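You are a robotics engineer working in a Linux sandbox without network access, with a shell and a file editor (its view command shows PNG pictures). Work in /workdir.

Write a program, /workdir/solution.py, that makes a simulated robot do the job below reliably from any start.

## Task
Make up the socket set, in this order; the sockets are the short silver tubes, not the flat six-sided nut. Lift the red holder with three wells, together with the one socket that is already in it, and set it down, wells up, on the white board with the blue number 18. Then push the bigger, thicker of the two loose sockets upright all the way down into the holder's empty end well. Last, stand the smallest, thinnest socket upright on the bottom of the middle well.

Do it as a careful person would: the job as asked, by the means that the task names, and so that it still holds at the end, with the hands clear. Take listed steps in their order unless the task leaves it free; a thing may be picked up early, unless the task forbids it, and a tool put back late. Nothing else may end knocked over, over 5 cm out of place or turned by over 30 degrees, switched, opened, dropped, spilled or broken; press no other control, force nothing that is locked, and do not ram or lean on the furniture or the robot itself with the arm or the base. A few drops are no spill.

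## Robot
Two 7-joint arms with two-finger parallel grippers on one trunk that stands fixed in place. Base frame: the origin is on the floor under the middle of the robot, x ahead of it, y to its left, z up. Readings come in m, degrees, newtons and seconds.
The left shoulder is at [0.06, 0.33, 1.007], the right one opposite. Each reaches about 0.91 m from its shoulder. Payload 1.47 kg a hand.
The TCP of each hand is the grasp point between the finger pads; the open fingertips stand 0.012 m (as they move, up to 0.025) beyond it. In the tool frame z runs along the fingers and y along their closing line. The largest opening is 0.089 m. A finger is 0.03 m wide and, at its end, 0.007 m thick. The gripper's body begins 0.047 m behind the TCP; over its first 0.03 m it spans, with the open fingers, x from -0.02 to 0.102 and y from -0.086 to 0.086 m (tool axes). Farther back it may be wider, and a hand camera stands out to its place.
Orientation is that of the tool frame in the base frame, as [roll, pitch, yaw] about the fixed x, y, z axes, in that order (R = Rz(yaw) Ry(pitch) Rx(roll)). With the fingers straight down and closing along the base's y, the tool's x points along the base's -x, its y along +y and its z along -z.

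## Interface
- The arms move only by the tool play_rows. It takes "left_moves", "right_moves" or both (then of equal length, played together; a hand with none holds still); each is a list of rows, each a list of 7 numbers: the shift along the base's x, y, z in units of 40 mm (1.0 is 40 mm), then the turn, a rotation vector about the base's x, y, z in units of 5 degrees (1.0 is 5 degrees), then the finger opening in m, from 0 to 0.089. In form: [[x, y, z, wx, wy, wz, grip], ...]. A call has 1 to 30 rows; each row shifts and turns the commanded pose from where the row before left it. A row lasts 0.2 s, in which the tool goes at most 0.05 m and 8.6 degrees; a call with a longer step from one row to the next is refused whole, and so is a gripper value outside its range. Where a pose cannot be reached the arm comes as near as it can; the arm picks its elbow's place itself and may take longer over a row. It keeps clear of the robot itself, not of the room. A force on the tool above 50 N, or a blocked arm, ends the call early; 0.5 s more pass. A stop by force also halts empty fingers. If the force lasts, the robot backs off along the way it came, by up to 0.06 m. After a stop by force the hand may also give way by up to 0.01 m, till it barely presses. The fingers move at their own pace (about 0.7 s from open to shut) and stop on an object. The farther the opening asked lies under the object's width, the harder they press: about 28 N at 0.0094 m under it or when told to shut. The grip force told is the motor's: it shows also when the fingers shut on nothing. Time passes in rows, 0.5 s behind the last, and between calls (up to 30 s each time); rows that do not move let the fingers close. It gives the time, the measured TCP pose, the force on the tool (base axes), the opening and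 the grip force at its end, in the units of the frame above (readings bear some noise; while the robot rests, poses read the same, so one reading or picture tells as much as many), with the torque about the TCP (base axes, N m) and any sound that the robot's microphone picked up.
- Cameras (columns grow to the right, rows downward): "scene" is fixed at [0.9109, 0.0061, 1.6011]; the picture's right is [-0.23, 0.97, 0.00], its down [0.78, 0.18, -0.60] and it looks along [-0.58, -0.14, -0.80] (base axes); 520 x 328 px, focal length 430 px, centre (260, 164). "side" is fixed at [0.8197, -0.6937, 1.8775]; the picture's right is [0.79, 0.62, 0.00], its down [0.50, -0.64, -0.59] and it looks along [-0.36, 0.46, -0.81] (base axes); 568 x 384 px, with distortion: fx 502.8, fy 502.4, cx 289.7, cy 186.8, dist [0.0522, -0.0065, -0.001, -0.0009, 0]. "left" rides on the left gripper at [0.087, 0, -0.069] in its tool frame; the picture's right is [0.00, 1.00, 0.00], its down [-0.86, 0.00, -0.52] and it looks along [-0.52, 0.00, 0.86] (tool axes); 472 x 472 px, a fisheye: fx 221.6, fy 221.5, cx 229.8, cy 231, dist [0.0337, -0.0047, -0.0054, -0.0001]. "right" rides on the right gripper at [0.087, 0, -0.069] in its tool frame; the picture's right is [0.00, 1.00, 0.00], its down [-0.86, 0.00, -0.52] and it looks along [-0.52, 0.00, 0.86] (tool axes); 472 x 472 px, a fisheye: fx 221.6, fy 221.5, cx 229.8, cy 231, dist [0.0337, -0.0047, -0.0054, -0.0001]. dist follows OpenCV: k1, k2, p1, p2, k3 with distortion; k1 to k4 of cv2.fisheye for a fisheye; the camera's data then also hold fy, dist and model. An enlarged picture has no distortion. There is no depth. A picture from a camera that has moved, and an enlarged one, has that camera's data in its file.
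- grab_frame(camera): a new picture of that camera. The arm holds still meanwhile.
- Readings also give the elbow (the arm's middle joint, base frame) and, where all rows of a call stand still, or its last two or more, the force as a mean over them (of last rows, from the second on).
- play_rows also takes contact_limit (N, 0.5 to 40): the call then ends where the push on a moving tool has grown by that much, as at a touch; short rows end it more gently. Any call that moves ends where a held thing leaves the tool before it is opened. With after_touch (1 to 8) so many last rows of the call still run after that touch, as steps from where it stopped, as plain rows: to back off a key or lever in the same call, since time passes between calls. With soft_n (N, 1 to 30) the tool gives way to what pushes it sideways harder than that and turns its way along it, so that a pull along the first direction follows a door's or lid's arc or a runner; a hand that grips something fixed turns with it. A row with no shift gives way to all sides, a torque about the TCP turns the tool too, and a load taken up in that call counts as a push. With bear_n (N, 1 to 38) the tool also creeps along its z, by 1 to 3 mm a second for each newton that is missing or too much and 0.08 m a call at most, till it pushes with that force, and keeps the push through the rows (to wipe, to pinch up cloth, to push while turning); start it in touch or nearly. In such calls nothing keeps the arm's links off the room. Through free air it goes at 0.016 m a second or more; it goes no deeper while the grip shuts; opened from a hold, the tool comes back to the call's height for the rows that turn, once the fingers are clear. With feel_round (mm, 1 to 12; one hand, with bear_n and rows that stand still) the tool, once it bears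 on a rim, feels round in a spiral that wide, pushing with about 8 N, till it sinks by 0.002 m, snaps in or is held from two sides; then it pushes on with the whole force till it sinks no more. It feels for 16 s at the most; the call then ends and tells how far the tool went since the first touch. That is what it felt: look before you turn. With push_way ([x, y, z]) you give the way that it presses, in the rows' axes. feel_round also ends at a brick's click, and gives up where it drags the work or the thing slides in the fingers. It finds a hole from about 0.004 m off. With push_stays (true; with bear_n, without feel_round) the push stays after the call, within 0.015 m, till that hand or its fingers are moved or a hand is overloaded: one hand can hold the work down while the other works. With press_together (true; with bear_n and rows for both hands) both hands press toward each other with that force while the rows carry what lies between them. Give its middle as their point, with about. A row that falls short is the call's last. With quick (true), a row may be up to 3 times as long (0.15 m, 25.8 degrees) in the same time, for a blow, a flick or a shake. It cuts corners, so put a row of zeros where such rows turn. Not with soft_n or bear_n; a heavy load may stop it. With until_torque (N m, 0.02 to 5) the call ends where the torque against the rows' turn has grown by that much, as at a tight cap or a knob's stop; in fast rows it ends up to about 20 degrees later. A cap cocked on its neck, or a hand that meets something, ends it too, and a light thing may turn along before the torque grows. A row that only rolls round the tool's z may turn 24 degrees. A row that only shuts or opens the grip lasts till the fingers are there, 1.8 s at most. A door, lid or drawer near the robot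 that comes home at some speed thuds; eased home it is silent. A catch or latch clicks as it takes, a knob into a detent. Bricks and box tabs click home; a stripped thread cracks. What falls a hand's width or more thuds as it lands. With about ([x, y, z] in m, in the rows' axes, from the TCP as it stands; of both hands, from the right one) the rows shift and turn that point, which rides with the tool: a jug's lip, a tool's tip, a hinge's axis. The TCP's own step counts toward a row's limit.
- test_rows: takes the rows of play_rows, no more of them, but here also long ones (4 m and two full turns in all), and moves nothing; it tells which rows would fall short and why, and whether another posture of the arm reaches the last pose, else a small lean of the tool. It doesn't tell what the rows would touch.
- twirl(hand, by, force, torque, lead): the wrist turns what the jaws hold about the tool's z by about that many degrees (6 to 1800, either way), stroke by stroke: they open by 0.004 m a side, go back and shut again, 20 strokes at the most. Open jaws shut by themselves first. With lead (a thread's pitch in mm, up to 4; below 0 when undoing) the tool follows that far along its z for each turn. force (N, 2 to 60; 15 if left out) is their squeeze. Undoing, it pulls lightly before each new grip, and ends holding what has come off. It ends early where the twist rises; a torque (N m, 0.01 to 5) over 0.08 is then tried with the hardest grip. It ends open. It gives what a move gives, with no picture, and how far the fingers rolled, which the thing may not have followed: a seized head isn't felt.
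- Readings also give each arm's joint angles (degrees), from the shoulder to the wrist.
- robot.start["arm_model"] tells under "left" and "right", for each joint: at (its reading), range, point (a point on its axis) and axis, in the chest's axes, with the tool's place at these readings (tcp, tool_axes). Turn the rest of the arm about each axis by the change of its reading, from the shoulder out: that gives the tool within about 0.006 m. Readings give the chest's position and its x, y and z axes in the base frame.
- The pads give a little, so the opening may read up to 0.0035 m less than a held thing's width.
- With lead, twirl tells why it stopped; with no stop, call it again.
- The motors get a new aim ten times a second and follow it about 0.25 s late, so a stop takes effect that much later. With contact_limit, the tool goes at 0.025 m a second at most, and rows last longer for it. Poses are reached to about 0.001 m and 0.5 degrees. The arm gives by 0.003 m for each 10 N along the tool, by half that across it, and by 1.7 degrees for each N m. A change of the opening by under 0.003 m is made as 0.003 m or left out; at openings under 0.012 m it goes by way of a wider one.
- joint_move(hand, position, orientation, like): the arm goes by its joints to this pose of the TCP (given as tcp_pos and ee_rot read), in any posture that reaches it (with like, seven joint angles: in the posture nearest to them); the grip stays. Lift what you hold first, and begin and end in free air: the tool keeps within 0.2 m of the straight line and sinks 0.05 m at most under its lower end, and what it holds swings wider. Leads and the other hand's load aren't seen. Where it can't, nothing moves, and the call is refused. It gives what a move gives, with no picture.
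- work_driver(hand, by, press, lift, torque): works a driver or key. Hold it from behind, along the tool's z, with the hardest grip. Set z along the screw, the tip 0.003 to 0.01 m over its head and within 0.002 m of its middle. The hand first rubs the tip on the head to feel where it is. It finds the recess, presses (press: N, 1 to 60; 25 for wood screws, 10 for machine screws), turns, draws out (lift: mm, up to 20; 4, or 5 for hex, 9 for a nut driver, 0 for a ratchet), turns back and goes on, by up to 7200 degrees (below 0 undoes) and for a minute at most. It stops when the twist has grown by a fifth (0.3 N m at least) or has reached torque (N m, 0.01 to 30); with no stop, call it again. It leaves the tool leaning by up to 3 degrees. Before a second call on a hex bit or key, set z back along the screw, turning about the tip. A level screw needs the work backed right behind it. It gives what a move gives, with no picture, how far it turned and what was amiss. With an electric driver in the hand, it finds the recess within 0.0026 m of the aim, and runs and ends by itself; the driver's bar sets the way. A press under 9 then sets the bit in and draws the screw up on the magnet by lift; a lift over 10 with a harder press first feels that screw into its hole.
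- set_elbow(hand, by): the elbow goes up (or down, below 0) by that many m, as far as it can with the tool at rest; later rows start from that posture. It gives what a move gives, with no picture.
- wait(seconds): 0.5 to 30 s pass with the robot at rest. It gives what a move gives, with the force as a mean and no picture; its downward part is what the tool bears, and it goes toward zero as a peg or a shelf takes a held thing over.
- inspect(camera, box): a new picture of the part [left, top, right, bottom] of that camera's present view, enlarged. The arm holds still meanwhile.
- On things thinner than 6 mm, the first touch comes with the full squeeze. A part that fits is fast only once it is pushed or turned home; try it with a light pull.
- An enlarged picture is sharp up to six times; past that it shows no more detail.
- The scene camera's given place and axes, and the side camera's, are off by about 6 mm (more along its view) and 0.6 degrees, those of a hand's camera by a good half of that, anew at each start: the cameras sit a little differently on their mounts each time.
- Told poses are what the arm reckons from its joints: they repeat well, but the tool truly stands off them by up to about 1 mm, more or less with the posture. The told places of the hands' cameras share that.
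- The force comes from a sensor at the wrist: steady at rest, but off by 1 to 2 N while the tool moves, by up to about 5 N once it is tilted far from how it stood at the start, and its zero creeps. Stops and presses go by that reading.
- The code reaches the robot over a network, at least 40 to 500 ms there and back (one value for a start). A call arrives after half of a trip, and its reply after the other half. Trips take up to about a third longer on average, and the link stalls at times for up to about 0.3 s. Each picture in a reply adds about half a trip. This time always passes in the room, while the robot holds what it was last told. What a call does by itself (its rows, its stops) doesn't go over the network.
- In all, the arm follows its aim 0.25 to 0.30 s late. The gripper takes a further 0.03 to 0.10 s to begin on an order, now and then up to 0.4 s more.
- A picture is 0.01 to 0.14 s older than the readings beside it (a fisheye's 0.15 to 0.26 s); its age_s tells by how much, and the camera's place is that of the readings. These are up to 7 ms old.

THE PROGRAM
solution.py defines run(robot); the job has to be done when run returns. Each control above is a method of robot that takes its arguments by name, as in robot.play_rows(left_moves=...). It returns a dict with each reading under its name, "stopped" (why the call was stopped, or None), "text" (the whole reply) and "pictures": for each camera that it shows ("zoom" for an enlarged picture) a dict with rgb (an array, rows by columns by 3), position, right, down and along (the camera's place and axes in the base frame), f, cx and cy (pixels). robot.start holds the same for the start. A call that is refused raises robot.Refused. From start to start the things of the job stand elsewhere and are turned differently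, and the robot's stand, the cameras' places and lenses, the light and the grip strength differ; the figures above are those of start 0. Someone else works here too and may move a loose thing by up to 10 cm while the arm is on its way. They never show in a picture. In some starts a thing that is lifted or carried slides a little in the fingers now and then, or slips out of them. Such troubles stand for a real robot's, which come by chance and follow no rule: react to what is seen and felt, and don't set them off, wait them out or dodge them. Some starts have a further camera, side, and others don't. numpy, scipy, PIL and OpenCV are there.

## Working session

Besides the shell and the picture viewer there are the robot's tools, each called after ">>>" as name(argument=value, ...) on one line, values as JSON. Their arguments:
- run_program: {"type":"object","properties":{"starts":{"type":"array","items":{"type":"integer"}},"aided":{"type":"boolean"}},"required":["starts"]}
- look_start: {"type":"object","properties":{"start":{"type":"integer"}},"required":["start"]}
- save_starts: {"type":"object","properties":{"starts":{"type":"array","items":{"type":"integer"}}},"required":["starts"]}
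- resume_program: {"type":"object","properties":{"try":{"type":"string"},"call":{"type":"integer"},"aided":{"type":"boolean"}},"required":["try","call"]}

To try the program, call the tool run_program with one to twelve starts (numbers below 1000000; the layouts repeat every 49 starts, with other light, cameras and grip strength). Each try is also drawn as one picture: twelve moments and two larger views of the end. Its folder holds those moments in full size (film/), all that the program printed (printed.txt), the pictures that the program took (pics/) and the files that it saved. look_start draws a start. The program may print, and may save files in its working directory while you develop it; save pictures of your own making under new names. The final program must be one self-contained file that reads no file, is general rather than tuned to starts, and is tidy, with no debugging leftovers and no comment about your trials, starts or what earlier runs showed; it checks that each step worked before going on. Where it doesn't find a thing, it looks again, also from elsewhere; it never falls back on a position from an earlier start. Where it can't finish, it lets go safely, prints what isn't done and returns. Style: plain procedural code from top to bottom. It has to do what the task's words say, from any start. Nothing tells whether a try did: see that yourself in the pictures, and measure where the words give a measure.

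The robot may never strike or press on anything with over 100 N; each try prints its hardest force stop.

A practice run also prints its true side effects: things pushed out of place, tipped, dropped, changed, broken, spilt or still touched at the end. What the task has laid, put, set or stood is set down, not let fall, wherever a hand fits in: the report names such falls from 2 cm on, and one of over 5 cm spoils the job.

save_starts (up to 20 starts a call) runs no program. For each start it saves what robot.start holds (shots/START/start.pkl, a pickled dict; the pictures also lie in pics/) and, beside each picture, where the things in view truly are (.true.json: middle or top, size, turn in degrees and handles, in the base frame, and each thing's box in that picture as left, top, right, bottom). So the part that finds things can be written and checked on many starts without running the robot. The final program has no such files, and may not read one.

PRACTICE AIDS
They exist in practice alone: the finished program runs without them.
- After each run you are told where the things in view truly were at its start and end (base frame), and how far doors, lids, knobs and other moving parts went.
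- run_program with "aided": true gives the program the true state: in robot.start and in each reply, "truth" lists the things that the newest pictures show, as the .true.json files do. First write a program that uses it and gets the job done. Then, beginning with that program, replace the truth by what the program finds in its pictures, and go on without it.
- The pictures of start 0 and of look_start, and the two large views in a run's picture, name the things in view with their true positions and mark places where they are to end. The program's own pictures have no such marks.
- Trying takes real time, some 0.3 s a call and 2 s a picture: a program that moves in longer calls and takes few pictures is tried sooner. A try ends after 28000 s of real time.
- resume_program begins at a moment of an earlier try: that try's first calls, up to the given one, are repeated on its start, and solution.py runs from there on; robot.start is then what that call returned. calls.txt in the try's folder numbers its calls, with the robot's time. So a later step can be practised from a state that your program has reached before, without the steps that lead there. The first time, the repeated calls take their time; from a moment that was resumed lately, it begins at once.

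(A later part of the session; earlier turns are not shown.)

```bash
cd /workdir; wc dev/core.py; sed -n 1,420p dev/core.py
```

```text
 1347  8122 62286 dev/core.py
"""Make up the socket set: holder onto the board, big socket into its end well, small one into the middle.

A tool pose is [x, y, z, heading, tilt]: the jaws close level, heading is the compass direction of
the hand camera from the TCP, and tilt swings the fingertips that way for more reach.
A thing's place is [x, y, z of its underside, yaw]. Lengths are in metres, angles in degrees.
"""
from types import SimpleNamespace

import cv2
import numpy as np
from scipy.ndimage import (binary_closing, binary_dilation, binary_erosion, binary_fill_holes,
                           gaussian_filter1d, label, map_coordinates, maximum_filter1d)
from scipy.optimize import least_squares
from scipy.spatial import cKDTree
from scipy.spatial.transform import Rotation

# The bench and the parts
BENCH = 0.78
BLOCK = {"holder": (0.12, 0.04, 0.016), "board": (0.2, 0.14, 0.012)}
WELL = {"seated": -0.04, "small": 0.0, "big": 0.04}     # along the holder, from its middle
WELL_FLOOR = 0.003
SOCKET_HEIGHT = 0.034
RING = {"seated": (0.0085, 0.01345), "big": (0.0091, 0.014), "small": (0.00535, 0.0099)}
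WIDTH = {"holder": 0.04, "seated": 0.026, "big": 0.027, "small": 0.019}
NUMBER_OFFSET = 0.052                                   # the blue digits, along the board

# The robot
SHOULDER = {"left": np.array([0.06, 0.33, 1.007]), "right": np.array([0.06, -0.33, 1.007])}
SIDE = {"left": 1, "right": -1}
CAMERA_PLACE = np.array([0.087, 0.0, -0.069])
CAMERA_AXES = np.array([[0, 1, 0], [-0.856, 0, -0.517], [-0.517, 0, 0.856]]).T
OPEN = 0.089
TRAVEL_Z = 0.93
TILT_RANGE = (-30, 60)                                  # beyond these the camera or the wrist meets the bench
WORK_CENTRE, WORK_HALF = np.array([0.62, -0.08]), (0.42, 0.5)
LANE = [(0.31, -0.035), (0.36, 0.02), (0.42, -0.015), (0.47, 0.045), (0.53, -0.04), (0.58, 0.01),
        (0.63, 0.05), (0.67, -0.025), (0.72, 0.03), (0.76, -0.01), (0.79, 0.04)]      # uneven, unlike the bench's slots
UP = np.array([0.0, 0.0, 1.0])


# ---------------------------------------------------------------- geometry

def wrap(angle):
    return (angle + 180) % 360 - 180


def along(angle):
    return np.array([np.cos(np.radians(angle)), np.sin(np.radians(angle)), 0.0])


def bearing(hand, point):
    return np.degrees(np.arctan2(point[1] - SHOULDER[hand][1], point[0] - SHOULDER[hand][0]))


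def distance(a, b):
    return float(np.hypot(a[0] - b[0], a[1] - b[1]))


def make_pose(hand, point, heading, tilt=0.0):
    """A tool pose whose heading is counted from the middle of the wrist's range."""
    outward = bearing(hand, point)
    return np.array([*point[:3], outward + wrap(heading - outward), tilt])


def raised(pose, by):
    return pose + [0, 0, by, 0, 0]


def axes(pose):
    return Rotation.from_euler("ZY", [pose[3], -pose[4]], degrees=True).as_matrix() * [1, -1, -1]


def fingertip(opening):
    """How far the fingertips stand beyond the TCP; the fingers swing on 55 mm links."""
    return np.sqrt(0.055 ** 2 - (0.0355 - (OPEN - opening) / 2) ** 2) - 0.03


def stretch(hand, pose):
    """Distance from shoulder to wrist at this pose."""
    way = axes(pose)[:, 2]
    arm = pose[:3] - SHOULDER[hand]
    across = arm - (arm @ way) * way
    return np.linalg.norm(arm - 0.247 * way - 0.076 * across / np.linalg.norm(across))


def reachable(hand, pose):
    twist = abs(pose[3] - bearing(hand, pose))
    high = raised(pose, max(0.0, TRAVEL_Z - pose[2]))
    return twist <= 140 - abs(pose[4]) / 2 and all(0.24 < stretch(hand, p) < 0.642 for p in (pose, high))


def well_place(holder, name):
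    return np.array([*(holder[:3] + WELL[name] * along(holder[3]) + WELL_FLOOR * UP), 0.0])


def on_block(name, place, point, margin=0.0):
    """Whether points lie over the footprint of the holder or the board, grown by the margin."""
    offset = np.asarray(point)[..., :2] - place[:2]
    return ((abs(offset @ along(place[3])[:2]) < BLOCK[name][0] / 2 + margin)
            & (abs(offset @ along(place[3] + 90)[:2]) < BLOCK[name][1] / 2 + margin))


def top_points(name, place):
    """Points that cover a thing's top."""
    if name in BLOCK:
        length, width, height = BLOCK[name]
        u, v = np.meshgrid(np.linspace(-length / 2, length / 2, 21), np.linspace(-width / 2, width / 2, 11))
        return place[:3] + height * UP + np.outer(u, along(place[3])) + np.outer(v, along(place[3] + 90))
    return place[:3] + SOCKET_HEIGHT * UP + RING[name][1] * np.array([along(a) for a in range(0, 360, 20)])


# ---------------------------------------------------------------- motion

def tool_frame(s, hand):
    turn = Rotation.from_euler("xyz", s.now[hand + "_ee_rot"], degrees=True).as_matrix()
    return np.array(s.now[hand + "_tcp_pos"]), turn


def tool_pose(s, hand):
    point, turn = tool_frame(s, hand)
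    rough = bearing(hand, point) + SIDE[hand] * s.now[hand + "_joint angles"][6]
    heading = np.degrees(np.arctan2(turn[0, 1], -turn[1, 1]))
    return np.array([*point, rough + wrap(heading - rough), np.degrees(np.arctan2(turn[2, 0], -turn[2, 2]))])


def play(s, hand, rows, **options):
    s.now = s.robot.play_rows(**{hand + "_moves": rows}, **options)
    return s.now["stopped"]


def still(s, hand, count):
    return [[0.0] * 6 + [s.grip[hand]]] * count


def rows_through(s, hand, poses):
    point, turn = tool_frame(s, hand)
    rows = []
    for pose in poses:
        spin = Rotation.from_matrix(axes(pose) @ turn.T).as_rotvec(degrees=True)
        rows.append([*((pose[:3] - point) / 0.04).tolist(), *(spin / 5).tolist(), s.grip[hand]])
        point, turn = pose[:3], axes(pose)
    return rows


def holding(s, hand):
    return s.held is not None and s.held.hand == hand and abs(s.now[hand + "_gripper_width"] - s.held.width) < 0.005


def glide(s, hand, path):
    """Follow a line of poses through free air from where the hand is, easing in and out."""
    loaded = holding(s, hand)
    path = np.vstack([tool_pose(s, hand), path])
    legs = np.diff(path, axis=0)
    lengths = np.maximum(np.linalg.norm(legs[:, :3], axis=1) / (0.025 if loaded else 0.045), abs(legs[:, 3:]).sum(1) / 7.5)
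    marks = np.append(0, np.cumsum(lengths))
    count = 1.5 * max(marks[-1], 1)
    calls = int(np.ceil(count / 27))
    t = np.linspace(0, 1, int(np.ceil(count / calls)) + 1)[1:]
    for call in range(calls):
        at = (call + t * t * (3 - 2 * t)) / calls * marks[-1]
        poses = np.column_stack([np.interp(at, marks, column) for column in path.T])
        stopped = play(s, hand, rows_through(s, hand, poses) + still(s, hand, 2))
        if stopped or (loaded and not holding(s, hand)):
            raise RuntimeError(stopped or "the part left the fingers")


def move(s, hand, goal, within=0.004):
    """Go straight to a pose."""
    for _ in range(3):
        glide(s, hand, [goal])
        miss = goal - tool_pose(s, hand)
        if np.linalg.norm(miss[:3]) < within and abs(miss[3:]).max() < 2:
            return
    if np.linalg.norm(miss[:3]) > 0.004 or abs(miss[3:]).max() > 3:
        raise RuntimeError(f"the {hand} hand does not get to its pose")


def feel_down(s, hand, depth, force, step=0.001):
    """Go down by that depth at most; true if the force was met on the way. No push is left on."""
    point = tool_frame(s, hand)[0]
    way = -UP - 0.2 * along(bearing(hand, point)) * (force > 10)     # a hard push bends the arm outward
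    count = int(np.clip(np.ceil(depth / step), 1, 28))
    rows = [[*(way * depth / count / 0.04).tolist(), 0, 0, 0, s.grip[hand]]] * count
    if play(s, hand, rows + still(s, hand, 2), contact_limit=force):
        return True
    lag = tool_frame(s, hand)[0][2] - (point[2] - depth)
    if lag > 0.003:
        play(s, hand, [[*(-way * lag / 0.04).tolist(), 0, 0, 0, s.grip[hand]]] + still(s, hand, 2))
    return False


def set_grip(s, hand, opening):
    s.grip[hand] = float(opening)
    play(s, hand, still(s, hand, 3))


def rise(s, hand):
    """Go up to the travel height, drawing the arm in where it would be too stretched."""
    pose = tool_pose(s, hand)
    if pose[2] < TRAVEL_Z - 0.005:
        pose[2] = TRAVEL_Z
        while stretch(hand, pose) > 0.645:
            pose[:3] -= 0.003 * along(bearing(hand, pose))
        move(s, hand, pose)


def gate_pose(hand):
    return make_pose(hand, [0.46, 0.25 * SIDE[hand], 1.1], 0)


def park(s, hand):
    if hand not in s.parked:
        rise(s, hand)
        move(s, hand, gate_pose(hand))
        move(s, hand, make_pose(hand, [0.36, 0.57 * SIDE[hand], 1.15], 35 * SIDE[hand]))
        s.parked.add(hand)


def use(s, hand):
    """Give this hand the bench to itself."""
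    park(s, "left" if hand == "right" else "right")
    s.hand = hand
    if hand in s.parked:
        s.parked.remove(hand)
        move(s, hand, gate_pose(hand))


def travel(s, hand, goal):
    """Take an empty hand over the clutter and down to a pose."""
    use(s, hand)
    rise(s, hand)
    if goal[2] < TRAVEL_Z - 0.005:
        move(s, hand, raised(goal, TRAVEL_Z - goal[2]))
    move(s, hand, goal)


# ---------------------------------------------------------------- pictures

def project(pic, points):
    offset = np.asarray(points) - pic["position"]
    x, y, z = offset @ pic["right"], offset @ pic["down"], offset @ pic["along"]
    k = pic.get("dist")
    if pic.get("model") == "fisheye":
        radius = np.hypot(x, y) + 1e-9
        angle = np.arctan2(radius, z)
        scale = angle * np.polyval([*k[::-1], 1], angle ** 2) / radius
    else:
        scale = 1 / np.maximum(z, 1e-3)
        if k is not None:
            scale = scale * (1 + k[0] * np.minimum((x * x + y * y) * scale ** 2, 1))
    return np.stack([pic["cx"] + pic["f"] * x * scale, pic["cy"] + pic.get("fy", pic["f"]) * y * scale], -1)


def mounted(pic, mount):
    """A hand camera's picture, placed by the tool's pose and the mount's error (mm, degrees)."""
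    point, turn = pic["tool"]
    view = turn @ CAMERA_AXES @ Rotation.from_rotvec(mount[3:], degrees=True).as_matrix()
    return dict(pic, position=point + turn @ (CAMERA_PLACE + mount[:3] / 1000),
                right=view[:, 0], down=view[:, 1], along=view[:, 2])


def photo(s, camera, centre=None, radius=0.0):
    """A new picture, enlarged to what lies within the radius of a point if one is given."""
    lens = s.robot.start["pictures"][camera]
    rig = {"camera": camera}
    if camera in SIDE:
        rig["tool"] = tool_frame(s, camera)
        lens = mounted(dict(lens, **rig), s.mount[camera])
    if centre is None:
        pic = s.robot.grab_frame(camera=camera)["pictures"][camera]
    else:
        rim = project(lens, centre[:3] + radius * np.array([along(a) for a in range(0, 360, 30)]))
        size = lens["rgb"].shape[1::-1]
        low = np.clip(rim.min(0), 0, np.subtract(size, 60))
        high = np.clip(rim.max(0), low + 59, size)
        pic = s.robot.inspect(camera=camera, box=[int(v) for v in (*low, *high)])["pictures"]["zoom"]
    pic = dict(pic, **rig)
    return mounted(pic, s.mount[camera]) if camera in SIDE else pic


def brightness(rgb):
    return np.log(rgb.mean(2) + 15.0)


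def redness(rgb):
    rgb = rgb.astype(np.float32)
    return np.clip((rgb[..., 0] - rgb[..., 1:].max(2)) / (rgb[..., 0] + 12), 0, 0.55) / 0.55


def blueness(rgb):
    rgb = rgb.astype(np.float32)
    return np.clip((rgb[..., 2] - rgb[..., 0]) / (rgb[..., 2] + 20) * 3 - 0.4, 0, 1)


def sample(pic, image, points):
    pixels = project(pic, points)
    return map_coordinates(image, [pixels[..., 1], pixels[..., 0]], order=1, mode="nearest")


def level_grid(centre, half, step, z):
    x, y = np.meshgrid(centre[0] + np.arange(-half[0], half[0], step),
                       centre[1] + np.arange(-half[1], half[1], step), indexing="ij")
    return np.stack([x, y, np.full_like(x, z)], -1)


def plan_view(pic, grid):
    """The picture laid on a level grid, and how well it shows each cell (0 to 1)."""
    pixels = project(pic, grid).astype(np.float32)
    image = cv2.remap(pic["rgb"], pixels[..., 0], pixels[..., 1], cv2.INTER_CUBIC).astype(np.float32)
    rays = grid - pic["position"]
    rays /= np.linalg.norm(rays, axis=-1, keepdims=True)
    weight = np.clip((-rays[..., 2] - 0.45) / 0.4, 0, 1) ** 2
    weight *= ((pixels > 2) & (pixels < np.subtract(pic["rgb"].shape[1::-1], 3))).all(-1)
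    if "tool" in pic:
        ahead = rays @ pic["along"]
        slope = rays @ pic["down"] / np.maximum(ahead, 1e-3)
        weight *= (ahead > 0.53) * np.select([slope < 0.12, slope < 0.7], [1, 0.1])   # fingers and body
    return image, weight


def mosaic(pics, grid, feature):
    """The weighted mean of a feature over several pictures' plan views."""
    total, weights = 0.0, 0.0
    for pic in pics:
        image, weight = plan_view(pic, grid)
        total, weights = total + weight * feature(image.clip(0)), weights + weight
    return (total / (weights + (0.3 if len(pics) > 1 else 0.005))).astype(np.float32)


# ---------------------------------------------------------------- finding things from afar

def correlate(image, kernel):
    return cv2.filter2D(image.astype(np.float32), -1, kernel.astype(np.float32))


def ring_score(image, name):
    """For a plan view in 1 mm cells: how much each cell looks like the middle of a socket's top."""
    gx, gy = np.gradient(cv2.GaussianBlur(brightness(image), (0, 0), 0.7))
    edge = (gx + 1j * gy) / (np.hypot(gx, gy) + 0.025)
    cells = np.arange(-18, 19) * 0.001
    spot = cells[:, None] + 1j * cells
    score = 1.0
    for order, radius in enumerate(RING[name], 1):      # the bore is darker; the outside may be either
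        band = np.exp(-0.5 * ((abs(spot) - radius) / 0.0006) ** 2)
        kernel = band / band.sum() * np.exp(1j * order * np.angle(spot))
        field = abs(edge) * np.exp(1j * order * np.angle(edge))
        score = score * (correlate(field.real, kernel.real) + correlate(field.imag, kernel.imag)).clip(0)
    return cv2.dilate(np.sqrt(score), np.ones((4, 4)))


def spot_rings(pics, name, centre, half, base):
    """Likely places of an upright socket as (score, place), the best first."""
    grid = level_grid(centre, half, 0.001, base + SOCKET_HEIGHT)
    score = cv2.GaussianBlur(mosaic(pics, grid, lambda image: ring_score(image, name)), (0, 0), 1.5)
    peaks = np.argwhere((score == cv2.dilate(score, np.ones((25, 25)))) & (score > 0.25))
    found = [(float(score[i, j]), np.array([*grid[i, j, :2], base, 0.0])) for i, j in peaks]
    return sorted(found, key=lambda entry: -entry[0])


def spot_block(pics, name, centre, half, base):
    """The likeliest place of the holder or the board as (score, place)."""
    length, width, height = BLOCK[name]
    grid = level_grid(centre, half, 0.002, base + height)
    if name == "holder":
        colour = mosaic(pics, grid, redness)
    else:
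        colour = mosaic(pics, grid, blueness)
        slopes = [mosaic(pics, grid, lambda image: np.tanh(6 * np.gradient(
            cv2.GaussianBlur(brightness(image), (0, 0), 1.2), axis=axis))) for axis in (0, 1)]
    cells = np.arange(-68, 69) * 0.002
    best = (0.0, None)
    for yaw in range(0, 180 if name == "holder" else 360, 4):
        c, n = along(yaw)[:2]
        u, v = cells[:, None] * c + cells * n, cells * c - cells[:, None] * n
        outside = np.maximum(abs(u) - length / 2, abs(v) - width / 2)
        if name == "holder":
            body, surround = outside < 0, (outside > 0.003) & (outside < 0.012)
            score = correlate(colour, body / body.sum() - 1.5 * surround / surround.sum())
        else:
            body = (abs(u - NUMBER_OFFSET) < 0.03) & (abs(v) < 0.021)
            surround = (outside < 0) & ~((abs(u - NUMBER_OFFSET) < 0.038) & (abs(v) < 0.03))
            score = correlate(colour, body / body.sum() - 4 * surround / surround.sum()).clip(-1, 0.4)
            edge = np.exp(-0.5 * (outside / 0.002) ** 2)
            for slope, outward in zip(slopes, np.gradient(outside / 0.002)):
                score -= 1.5 * correlate(slope, edge * outward / edge.sum())
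        i, j = np.unravel_index(score.argmax(), score.shape)
        if score[i, j] > best[0]:
            best = (float(score[i, j]), np.array([*grid[i, j, :2], base, yaw]))
    return best


def relief(pics):
    """Stereo over one hand's survey: points that stand above the bench, and points on it."""
    step, half = 0.00175, 0.28
    heights = BENCH + np.arange(-0.021, 0.16, 0.0035)
    mix = np.array([[0.58, 0.58, 0.58], [1.8, -1.8, 0], [0.9, 0.9, -1.8]], np.float32)   # stresses colour
    views = []
    for pic in pics:
        grid = level_grid(pic["position"], (half, half), step, BENCH)
        image, weight = plan_view(pic, grid)
        seen = weight > 0.11
        image = cv2.transform(image * float(128 / np.median(image[seen])), mix)
        detail = cv2.GaussianBlur(image, (0, 0), 0.5) - cv2.GaussianBlur(image, (0, 0), 2.5)
        views.append((pic["position"], grid, detail * seen[..., None]))

    def agreement(a, b):
        return cv2.blur(cv2.transform(a * b, np.ones((1, 3), np.float32)), (5, 5))

    clouds = []
    for eye, grid, detail in views:
        others = sorted(views, key=lambda view: np.linalg.norm(view[0] - eye))[1:5]
        energy = agreement(detail, detail) + 45
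        match = []
        for z in heights:
            scores = []
            for other, _, other_detail in others:
                spread = (other[2] - BENCH) / (other[2] - z)
                scale = spread * (eye[2] - z) / (eye[2] - BENCH)
                shift = ((eye - other)[:2] * spread + half * (1 - scale)) / step
                moved = cv2.warpAffine(other_detail, np.array([[scale, 0, shift[1]], [0, scale, shift[0]]]),
```

```bash
cd /workdir; sed -n 420,900p dev/core.py
```

```text
                moved = cv2.warpAffine(other_detail, np.array([[scale, 0, shift[1]], [0, scale, shift[0]]]),
                                       detail.shape[:2], flags=cv2.INTER_LINEAR | cv2.WARP_INVERSE_MAP)
                scores.append(2 * agreement(detail, moved) / (energy + agreement(moved, moved)))
            match.append(np.sort(scores, 0)[-2:].mean(0))
        match = np.array(match)
        z = heights[match.argmax(0)]
        rival = np.where(abs(heights[:, None, None] - z) > 0.0125, match, -1).max(0)
        sure = (match.max(0) > 0.5) & (match.max(0) > rival + 0.1)
        clouds.append(eye + (grid[sure] - eye) * ((eye[2] - z[sure]) / (eye[2] - BENCH))[:, None])
    points = np.vstack(clouds)
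    level = points[abs(points[:, 2] - BENCH) < 0.005]
    points = points[points[:, 2] > BENCH + 0.008]
    votes = sum(np.isfinite(cKDTree(cloud).query(points, distance_upper_bound=0.004)[0]) for cloud in clouds)
    points = points[votes >= 3]
    company = cKDTree(points).query(points, k=30)[0][:, -1]
    return points[company < 0.007], level


def clutter_map(cloud):
    """The tops of what stands on the bench: specks left out, room added for thin parts on top of large things."""
    grid = level_grid(WORK_CENTRE, np.add(WORK_HALF, 0.1), 0.004, BENCH)
    cells = np.round((cloud[:, :2] - grid[0, 0, :2]) / 0.004).astype(int).clip(0, np.subtract(grid.shape[:2], 1))
    height = np.zeros(grid.shape[:2])
    np.maximum.at(height, tuple(cells.T), cloud[:, 2] - BENCH)
    patches = label(binary_dilation(height > 0))[0]
    height *= np.bincount(patches[height > 0], minlength=patches.max() + 1)[patches] > 4 + 120 * height
    large = binary_fill_holes(binary_closing(height > 0.02, np.ones((5, 5))))
    height = np.maximum(height, 0.085 * binary_erosion(large, np.ones((19, 19))))
    return (grid + height[..., None] * UP)[height > 0]


# ---------------------------------------------------------------- measuring things from close by

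def edge_offsets(pic, image, points, normals, span, signed):
    """Along each normal: where the image falls most steeply (or changes, if unsigned), and how steeply."""
    steps = np.linspace(-span, span, 33)
    profile = sample(pic, image, points[:, None] + normals[:, None] * steps[:, None])
    fall = -gaussian_filter1d(profile, 2, axis=1, order=1) / (steps[1] - steps[0]) / 1000
    fall = np.where(np.reshape(signed, (-1, 1)), fall, abs(fall))
    index = fall.argmax(1)
    return steps[index], fall.max(1) * ((index > 0) & (index < 32))


def fit_ring(pic, name, top, reach=0.012, hinge=None):
    """Fit a socket's top face near a point: its middle, its axis and the share of its edges that was seen.

    With a hinge, the socket is in the fingers and may have slid or swung about that axis.
    """
    image = cv2.GaussianBlur(brightness(pic["rgb"]), (0, 0), 0.8)
    inner, outer = RING[name]
    circle = np.array([along(a) for a in np.arange(0, 360, 7.5)])
    spots = level_grid(top, (reach, reach), 0.001, top[2]).reshape(-1, 1, 3)
    best = -np.inf
    for swing in ([0] if hinge is None else range(-30, 31, 6)):
        turn = Rotation.from_rotvec(swing * (UP if hinge is None else hinge), degrees=True)
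        bore, face, beyond = (sample(pic, image, spots + radius * turn.apply(circle[::2]))
                              for radius in (inner - 0.0012, (inner + outer) / 2, outer + 0.0012))
        score = (np.tanh(8 * (face - bore)) + np.tanh(8 * abs(face - beyond))).mean(1) - 4 * face.std(1)
        if score.max() > best:
            best, centre, lean = score.max(), spots[score.argmax(), 0], turn.as_rotvec(degrees=True)[:2]
    radii = np.repeat([inner, outer], len(circle))
    sure = np.array([4.0, 1.0, 1.0] if hinge is None else [0.15, 0.1, 0.1])     # of height and lean
    guess = np.array([*(centre * 1000), *lean])

    def frame(x):
        return x[:3] / 1000, Rotation.from_rotvec([x[3], x[4], 0], degrees=True)

    def errors(x):
        middle, turn = frame(x)
        axis = turn.apply(UP)
        hits = pic["position"] + rays * ((middle - pic["position"]) @ axis / (rays @ axis))[:, None]
        off = (np.linalg.norm(hits - middle, axis=1) - radii) * 1000
        return np.concatenate([off * weight, 0.1 * sure * [x[2] - top[2] * 1000, x[3], x[4]]])

    for span in (0.002, 0.0015, 0.001):
        centre, turn = frame(guess)
        spokes = turn.apply(np.vstack([circle, circle]))
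        normals = spokes * np.where(radii == inner, -1, 1)[:, None]
        offsets, steep = edge_offsets(pic, image, centre + spokes * radii[:, None], normals, span, radii == inner)
        rays = centre + spokes * radii[:, None] + normals * offsets[:, None] - pic["position"]
        weight = np.clip(steep / 0.1, 0, 1)
        guess = least_squares(errors, guess, loss="cauchy", f_scale=0.25).x
    centre, turn = frame(guess)
    good = (steep > 0.04) & (abs(errors(guess)[:-3]) < 0.45 * weight)
    return centre, turn.apply(UP), min(good[:len(circle)].mean(), good[len(circle):].mean())


def silhouette(pic, name, place):
    """Points on the outline that the camera sees of a block, their outward normals and their sides."""
    length, width, height = BLOCK[name]
    points, normals, sides = [], [], []
    for side, (out, span) in enumerate([(length, width), (width, length)] * 2):
        normal = along(place[3] + 90 * side)
        middle = place[:3] + normal * out / 2
        if (pic["position"] - middle) @ normal < 0:
            middle = middle + height * UP
        for t in np.linspace(-0.43, 0.43, 16 + 16 * (side % 2)):
            points.append(middle + t * span * along(place[3] + 90 * side + 90))
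            normals.append(normal)
            sides.append(side)
    return np.array(points), np.array(normals), np.array(sides)


def fit_block(pic, name, place):
    """Fit the holder's or the board's outline near a place: the place, and the share of edge that was seen."""
    red = name == "holder"
    image = cv2.GaussianBlur(redness(pic["rgb"]) if red else brightness(pic["rgb"]), (0, 0), 1.0)
    shifts = level_grid([0, 0], (0.0161, 0.0161), 0.002, 0.0).reshape(-1, 1, 3)
    best = -np.inf
    for turn in range(-10, 11, 2):
        points, normals, _ = silhouette(pic, name, place + [0, 0, 0, turn])
        fall = sample(pic, image, points + shifts - 0.002 * normals) \
            - sample(pic, image, points + shifts + 0.002 * normals)
        score = (fall if red else np.tanh(5 * fall).clip(-0.2)).mean(1)
        if score.max() > best:
            best, found = score.max(), place + [*shifts[score.argmax(), 0], turn]
    slack, least = (0.8, 0.15) if red else (2.0, 0.03)
    for span in (0.004, 0.003, 0.003):
        points, normals, sides = silhouette(pic, name, found)
        offsets, steep = edge_offsets(pic, image, points, normals, span, red)
        lever = np.cross(points - found[:3], normals)[:, 2] * np.radians(1000)
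        effect = np.column_stack([normals[:, :2], lever])
        change = least_squares(lambda x: np.append((effect @ x - offsets * 1000) * (steep > least), 0.05 * x),
                               np.zeros(3), loss="cauchy", f_scale=slack / 2).x
        found = found + [change[0] / 1000, change[1] / 1000, 0, change[2]]
    good = (steep > least) & (abs(effect @ change - offsets * 1000) < slack)
    shares = [good[sides == side].mean() for side in range(4)]
    return found, min(shares[0] + shares[2], shares[1] + shares[3]) / 2


def edge_field(pic, blur):
    """The picture's edges, all of about strength 1, as vectors at twice the angle of their normals."""
    image = cv2.GaussianBlur(np.log(pic["rgb"] + np.float32(15)), (0, 0), blur / 2)
    gy, gx = (slope * blur for slope in np.gradient(image, axis=(0, 1)))
    peak = cv2.dilate((gx * gx + gy * gy).mean(2), np.ones((2 * int(blur) + 1,) * 2))
    field = np.dstack([(gx * gx - gy * gy).mean(2), 2 * (gx * gy).mean(2)]) / (peak + 0.0006)[..., None]
    return cv2.GaussianBlur(field, (0, 0), blur / 2)


def unit(vectors):
    return vectors / (np.linalg.norm(vectors, axis=-1, keepdims=True) + 1e-9)


def outline_score(pic, field, name, centres, directions):
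    """For many guesses of a socket's middle and axis: how much of its outline lies on the picture's edges."""
    radius = RING[name][1]
    centre, axis = centres[:, None], directions[:, None]
    sight = unit(centre - pic["position"])
    side = unit(np.cross(axis, sight))
    front = np.cross(axis, side)
    angles = np.radians(np.arange(15, 360, 30))[:, None]
    spokes, round_about = side * np.cos(angles) + front * np.sin(angles), front * np.cos(angles) - side * np.sin(angles)
    lengthwise = axis * np.linspace(-0.4, 0.4, 6)[:, None] * SOCKET_HEIGHT
    points, tangents, shown = [], [], []
    for sign in (-1, 1):
        points += [centre + sign * radius * side + lengthwise, centre + sign * SOCKET_HEIGHT / 2 * axis + radius * spokes]
        tangents += [axis + 0 * lengthwise, round_about]
        shown += [np.ones(lengthwise.shape[:2]), ((spokes * sight).sum(2) < 0) | (sign * (axis * sight).sum(2) < 0)]
    points, tangents, shown = (np.concatenate(parts, 1) for parts in (points, tangents, shown))
    pixels = project(pic, points)
    steps = (project(pic, points + 0.001 * tangents) - pixels) @ [1, 1j]
    found = cv2.remap(field, pixels.astype(np.float32), None, cv2.INTER_LINEAR) @ [1, 1j]
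    weight = abs(steps) * shown
    return -(weight * (found * np.exp(-2j * np.angle(steps))).real).sum(1) / weight.sum(1)


def fit_tube(pics, name, near):
    """Fit a socket in any attitude to several close pictures: score, middle and axis toward the open end."""
    rng = np.random.default_rng(0)
    centres = near + rng.uniform(-1, 1, (9000, 3)) * [0.014, 0.014, 0.008]
    directions = unit(rng.normal(size=centres.shape) * np.tile([[1, 1, 1], [1, 1, 0]], (4500, 1)))
    for blur, keep in ((0.003, 150), (0.0024, 100), (0.0018, 60), (0.0013, 30), (0.001, 15), (0.0007, 5), (0.0007, 1)):
        scores = np.mean([outline_score(pic, edge_field(pic, blur * pic["f"] / np.linalg.norm(near - pic["position"])),
                                        name, centres, directions) for pic in pics], 0)
        best = np.argsort(-scores)[:keep]
        centre, axis = centres[best[0]], directions[best[0]]
        jitter = rng.normal(size=(2, 3000, 3)) * blur * (np.arange(3000) >= keep)[:, None]
        centres = np.resize(centres[best], (3000, 3)) + 0.7 * jitter[0]
        directions = unit(np.resize(directions[best], (3000, 3)) + 50 * jitter[1])
    return scores.max(), centre, max((axis, -axis), key=lambda way: hollowness(pics, name, centre, way))


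def hollowness(pics, name, centre, way):
    """How much darker the middle of one end of a socket is than its rim."""
    end = centre + way * SOCKET_HEIGHT / 2
    first = unit(np.cross(way, [0.1, 0.2, 1.0]))
    spokes = Rotation.from_rotvec(np.outer(np.arange(0, 360, 15), way), degrees=True).apply(first)
    total, weights = 0.02, 0.2
    for pic in pics:
        facing = max(0.0, way @ unit(pic["position"] - end) - 0.15)
        bore, rim = (sample(pic, brightness(pic["rgb"]), end + radius * spokes)
                     for radius in (0.7 * RING[name][0], np.mean(RING[name])))
        total, weights = total + facing * np.median(abs(rim - bore)), weights + facing
    return total / weights


def measure(pic, name, place):
    """The exact place of a thing that stands about there, or None if the picture does not show it."""
    if name in BLOCK:
        found, seen = fit_block(pic, name, place)
        return found if seen > 0.22 else None
    top, axis, seen = fit_ring(pic, name, place[:3] + SOCKET_HEIGHT * UP)
    return np.array([*top[:2], place[2], 0.0]) if seen > 0.55 and axis[2] > 0.98 else None


def close_photo(s, hand, name, place):
    if name == "board":
        return photo(s, hand)
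    if name == "holder":
        return photo(s, hand, place[:3] + 0.02 * UP, 0.078)
    return photo(s, hand, place[:3] + SOCKET_HEIGHT * UP, 0.034)


# ---------------------------------------------------------------- the survey

def scan_lane(s, hand, middle):
    """Pictures from a zigzag of places over one half of the bench."""
    use(s, hand)
    set_grip(s, hand, OPEN)
    rise(s, hand)
    pics = []
    for x, y in LANE:
        move(s, hand, make_pose(hand, [x, middle + y * SIDE[hand], 0.97], 0, max(0.0, (x - 0.6) * 135)))
        pics.append(photo(s, hand))
    return pics


def calibrate(s, hand, pics):
    """Find how the hand's camera sits on its mount by viewing one socket from several sides."""
    holder = locate(s, "holder", pics, WORK_CENTRE, WORK_HALF)
    marks = spot_rings(pics, "big", WORK_CENTRE, WORK_HALF, BENCH + 0.0015)[:2]
    for _, mark in sorted(marks, key=lambda entry: abs(distance(entry[1], SHOULDER[hand]) - 0.52)):
        inside = holder is not None and on_block("holder", holder, mark, 0.005)
        name, mark[2] = ("seated", holder[2] + WELL_FLOOR) if inside else ("big", BENCH)
        outward = bearing(hand, mark)
        foot = mark[:3] - max(0.0, distance(mark, SHOULDER[hand]) - 0.62) * along(outward)
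        views = []
        for twist, back in ((-115, 0.0), (0, 0.09), (0, -0.05), (115, 0.0)):
            point = [*(foot - back * along(outward))[:2], TRAVEL_Z]
            travel(s, hand, make_pose(hand, point, outward + twist))
            pic = close_photo(s, hand, name, mark)
            top, _, seen = fit_ring(pic, name, mark[:3] + SOCKET_HEIGHT * UP, 0.016)
            if seen < 0.5:
                break
            views.append((pic, project(pic, top)))
        else:
            height = mark[2] + SOCKET_HEIGHT

            def errors(x):
                top = [x[6] / 1000, x[7] / 1000, height]
                off = [(project(mounted(pic, x[:6]), top) - pixel) / pic["f"] / 0.0015 for pic, pixel in views]
                return np.concatenate([*off, x[:3] @ CAMERA_AXES / [2.5, 2.5, 6], x[3:6] / 0.25])

            result = least_squares(errors, [0] * 6 + [*(mark[:2] * 1000)])
            if abs(result.fun[:-6]).max() < 4:
                s.mount[hand] = result.x[:6]
                s.calibrated.add(hand)
                return


def choose_socket(s, name, candidates, cloud=None):
    """The best candidate that is not in the holder, stands as high as a socket and has not failed a close look."""
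    rated = []
    for score, place in candidates:
        taken = [s.place[other] for other in WELL if other != name and s.place[other] is not None]
        holder = s.place["holder"]
        if any(distance(place, other) < 0.015 for other in taken) or \
                (holder is not None and on_block("holder", holder, place)):
            continue
        if cloud is not None:
            gap = np.hypot(*(cloud[:, :2] - place[:2]).T)
            level = abs(cloud[:, 2] - place[2] - SOCKET_HEIGHT) < 0.007
            score -= ((level & (gap < 0.012)).sum() < 20) * (0.3 if place[0] > LANE[1][0] else 0.1)
            score -= 0.15 * ((level & (gap > 0.02) & (gap < 0.026)).sum() > 60)
        rated.append((score - 0.12 * sum(distance(place, dud) < 0.012 for dud in s.duds[name]), place))
    score, place = max(rated, key=lambda entry: entry[0], default=(0.0, None))
    return place if score > 0.3 else None


def locate(s, name, pics, centre, half, cloud=None):
    """Search a stretch of the bench for a thing in these pictures; its rough place or None."""
    board = s.place["board"]
    bases = [BENCH] + [BENCH + BLOCK["board"][2]] * (name != "board" and board is not None)

    def stands(place):
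        return name == "board" or board is None or on_block("board", board, place) == (place[2] > BENCH)

    if name not in BLOCK:
        found = [entry for base in bases for entry in spot_rings(pics, name, centre, half, base)]
        return choose_socket(s, name, [entry for entry in found if stands(entry[1])], cloud)
    found = [spot_block(pics, name, centre, half, base) for base in bases]
    found = [entry for entry in found if entry[0] > 0.4 and stands(entry[1])]
    place = max(found, key=lambda entry: entry[0], default=(0.0, None))[1]
    if name == "holder" and place is not None:
        ends = [spot_rings(pics, "seated", place[:3] + way * along(place[3]), (0.024, 0.024), place[2] + WELL_FLOOR)
                for way in (WELL["seated"], WELL["big"])]
        first, second = (end[0][0] if end else 0.0 for end in ends)
        if "big" not in s.inside and max(first, second) > 0.45:
            place[3] += 180 * (second > first)
        else:
            place[3] += 180 * (abs(wrap(place[3] - s.holder_yaw)) > 90)
    return place


def without(cloud, name, place, tight=False):
    """The points that do not belong to this thing or, unless tight, to its blurred outline."""
    if name in BLOCK:
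        own = on_block(name, place, cloud, 0.008 if tight else 0.016)
        own &= cloud[:, 2] < place[2] + BLOCK[name][2] + (0.005 if tight else 0.008)
    else:
        own = np.hypot(*(cloud[:, :2] - place[:2]).T) < RING[name][1] + (0.007 if tight else 0.01)
    return cloud[~own]


def known_parts(s):
    """The name and place of each thing whose place is known, the sockets in the holder too."""
    parts = [(name, place) for name, place in s.place.items() if place is not None]
    if s.place["holder"] is not None:
        parts += [(name, well_place(s.place["holder"], name)) for name in s.inside]
    return parts


def find_bumps(s, cloud):
    """The middles of socket-sized things that were not there at first and are no known part, as (size, point)."""
    for name, place in known_parts(s):
        cloud = without(cloud, name, place, True)
    if s.fixtures is not None:
        cloud = cloud[s.fixtures.query(cloud[:, :2])[0] > 0.005]
    tops = clutter_map(cloud)
    plan = cKDTree(tops[:, :2])
    low = tops[(tops[:, 2] > BENCH + 0.013) & (tops[:, 2] < BENCH + 0.068)]
    bumps = []
    while len(low) > 8 and len(bumps) < 12:
        inner = cKDTree(low[:, :2]).query_ball_point(low[:, :2], 0.016, return_length=True)
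        around = np.subtract(*(plan.query_ball_point(low[:, :2], r, return_length=True) for r in (0.04, 0.028)))
        gap = np.hypot(*(low - low[np.argmax(inner - around / 2)])[:, :2].T)
        bumps.append((max(inner - around / 2), np.array([*low[gap < 0.022, :2].mean(0), np.median(low[gap < 0.022, 2])])))
        low = low[gap > 0.03]
    return [bump for bump in bumps if bump[0] > 8]


def survey(s):
    """Look over the whole bench with both hands: where the parts are and what stands around them."""
    lanes = {}
    for hand, middle in (("left", 0.13), ("right", -0.17)):
        lanes[hand] = scan_lane(s, hand, middle + 0.02 * (s.surveys % 3 - 1) * (s.surveys > 0))
        if hand not in s.calibrated:
            pics = sum(lanes.values(), [])
            calibrate(s, hand, pics)
            lanes[hand] = [mounted(pic, s.mount[hand]) for pic in lanes[hand]]
    s.surveys += 1
    pics = sum(lanes.values(), [])
    cloud, level = (np.vstack(part) for part in zip(*(relief(lane) for lane in lanes.values())))
    for name in s.place:
        if s.place[name] is None and name not in s.inside:
            s.place[name] = locate(s, name, pics, WORK_CENTRE, WORK_HALF, cloud)
    s.bumps = find_bumps(s, cloud)
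    for name, place in known_parts(s):
        cloud = without(cloud, name, place)
    s.clutter = clutter_map(cloud)
    if s.fixtures is None and len(known_parts(s)) == len(s.place):
        s.fixtures = cKDTree(s.clutter[:, :2])
    s.bench = cKDTree(level[:, :2])


def look_again(s, hand, name, near):
    """Search for the holder or the board around its old place, with this hand and the fixed cameras."""
    for camera in (hand, "scene", "side"):
        if camera in s.robot.start["pictures"]:
            pic = photo(s, camera) if camera in SIDE else photo(s, camera, near, 0.26)
            place = locate(s, name, [pic], near, (0.26, 0.26))
            if place is not None and distance(place, near) < 0.14:
                return place
    return None


def check(s, hand, name):
    """Measure a thing from where the hand is. If it is not there, its place is searched anew or given up."""
    place = s.place[name]
    s.pic = close_photo(s, hand, name, place)
    found = measure(s.pic, name, place)
    if found is None:
        s.duds[name].append(place)
        s.place[name] = found = look_again(s, hand, name, place) if name in BLOCK else None
        return name == "board" and found is not None and distance(found, place) < 0.012
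    s.place[name] = found
    s.clutter = without(s.clutter, name, found)
    return True


def check_wells(s):
    """From the last picture: which sockets stand in their wells. False if that is not as it was thought."""
    holder = s.place["holder"]

    def stands(name, well):
        found = measure(s.pic, name, well_place(holder, well))
        return found is not None and distance(found, well_place(holder, well)) < 0.0195 - RING[name][1]

    gone = {name for name in s.inside if not stands(name, name)}
    if gone == s.inside == {"seated"} and stands("seated", "big"):
        holder[3] += 180
    else:
        s.inside -= gone
        s.lost_at = holder
    s.holder_yaw = holder[3]
    s.pressed &= "big" in s.inside
    return not gone


def look_around(s, point):
    """Enlarged pictures of a point from four sides."""
    hand = min(SIDE, key=lambda hand: abs(distance(point, SHOULDER[hand]) - 0.5))
    outward = bearing(hand, point)
    use(s, hand)
    s.grip[hand] = OPEN
    pics = []
    for way, least in ((180, 25), (90, 0), (0, 0), (-90, 0)):
        eye = point + 0.11 * along(outward + way)
        for tilt in range(least, 46, 5):
            pose = make_pose(hand, [eye[0], min(eye[1], 0.22), 0.95], outward, tilt)
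            pose[:2] -= (axes(pose) @ CAMERA_PLACE)[:2]
            if reachable(hand, pose) and pose[0] > 0.28:
                travel(s, hand, pose)
                pics.append(photo(s, hand, point, 0.045))
                break
    return pics


# ---------------------------------------------------------------- planning

def with_load(s, name):
    return (name, *s.inside) if name == "holder" else (name,)


def obstacles(s, ignored):
    """Points that fill the clutter and the parts, those named left out."""
    tops = np.vstack([s.clutter] + [top_points(name, place) for name, place in known_parts(s) if name not in ignored])
    points = np.vstack([tops - drop * UP for drop in np.arange(0, 0.1, 0.01)])
    return np.unique(np.round(points[points[:, 2] > BENCH + 0.003] / 0.003), axis=0) * 0.003


def clearance(pose, opening, points):
    """The least gap between the hand and the points; below zero, by more the more points lie inside it."""
    points = points[np.hypot(*(points[:, :2] - pose[:2]).T) < 0.13 + 0.003 * abs(pose[4])]
    tip, y = fingertip(opening), opening / 2
    boxes = np.array([[-0.015, 0.015, y + 0.008, tip - 0.018, tip],            # x from, to; y to; z from, to
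                      [-0.016, 0.016, y + 0.015, tip - 0.04, tip - 0.018],
                      [-0.016, 0.016, y + 0.042, tip - 0.075, tip - 0.04],
                      [-0.025, 0.025, 0.075, -0.077, -0.047],
                      [0.0, 0.105, 0.018, -0.11, -0.047],
                      [-0.06, 0.045, 0.06, -0.3, -0.077]])[:, :, None]
    x, y, z = ((points - pose[:3]) @ axes(pose)).T
    gaps = np.stack([np.maximum(boxes[:, 0] - x, x - boxes[:, 1]), abs(y) - boxes[:, 2],
                     np.maximum(boxes[:, 3] - z, z - boxes[:, 4])]).clip(0)
    gaps = np.sqrt((gaps ** 2).sum(0)).min(0)
    return gaps.min(initial=0.1) - 0.0003 * (gaps == 0).sum()


def grasp_pose(hand, name, place, heading, tilt, deep=False):
    """The tool pose that holds a thing standing at this place. Unless deep, a socket's foot stays free."""
    corner = 0.003 if name == "holder" else 0.008 if deep else 0.0165
    pose = make_pose(hand, place, heading, tilt)
    tip = place[:3] + (corner + 0.015 * abs(np.sin(np.radians(tilt)))) * UP
    if name == "holder":
        tip -= 0.008 * along(place[3])
    return make_pose(hand, tip - fingertip(WIDTH[name]) * axes(pose)[:, 2], heading, tilt)


def spread(name):
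    return WIDTH[name] + (0.024 if name == "holder" else 0.018)


def rate(hand, pose, opening, points):
    """The cost of working at a pose, from the room around the hand and the strain on the arm."""
    if not reachable(hand, pose):
        return np.inf
    gap = clearance(pose, opening, points)
    return (np.inf if gap < -0.01 else 400 * max(0.0, 0.012 - gap) + 40 * max(0.0, 0.025 - gap)
            + abs(pose[3] - bearing(hand, pose)) / 300 + 20 * max(0.0, stretch(hand, pose) - 0.625))
```

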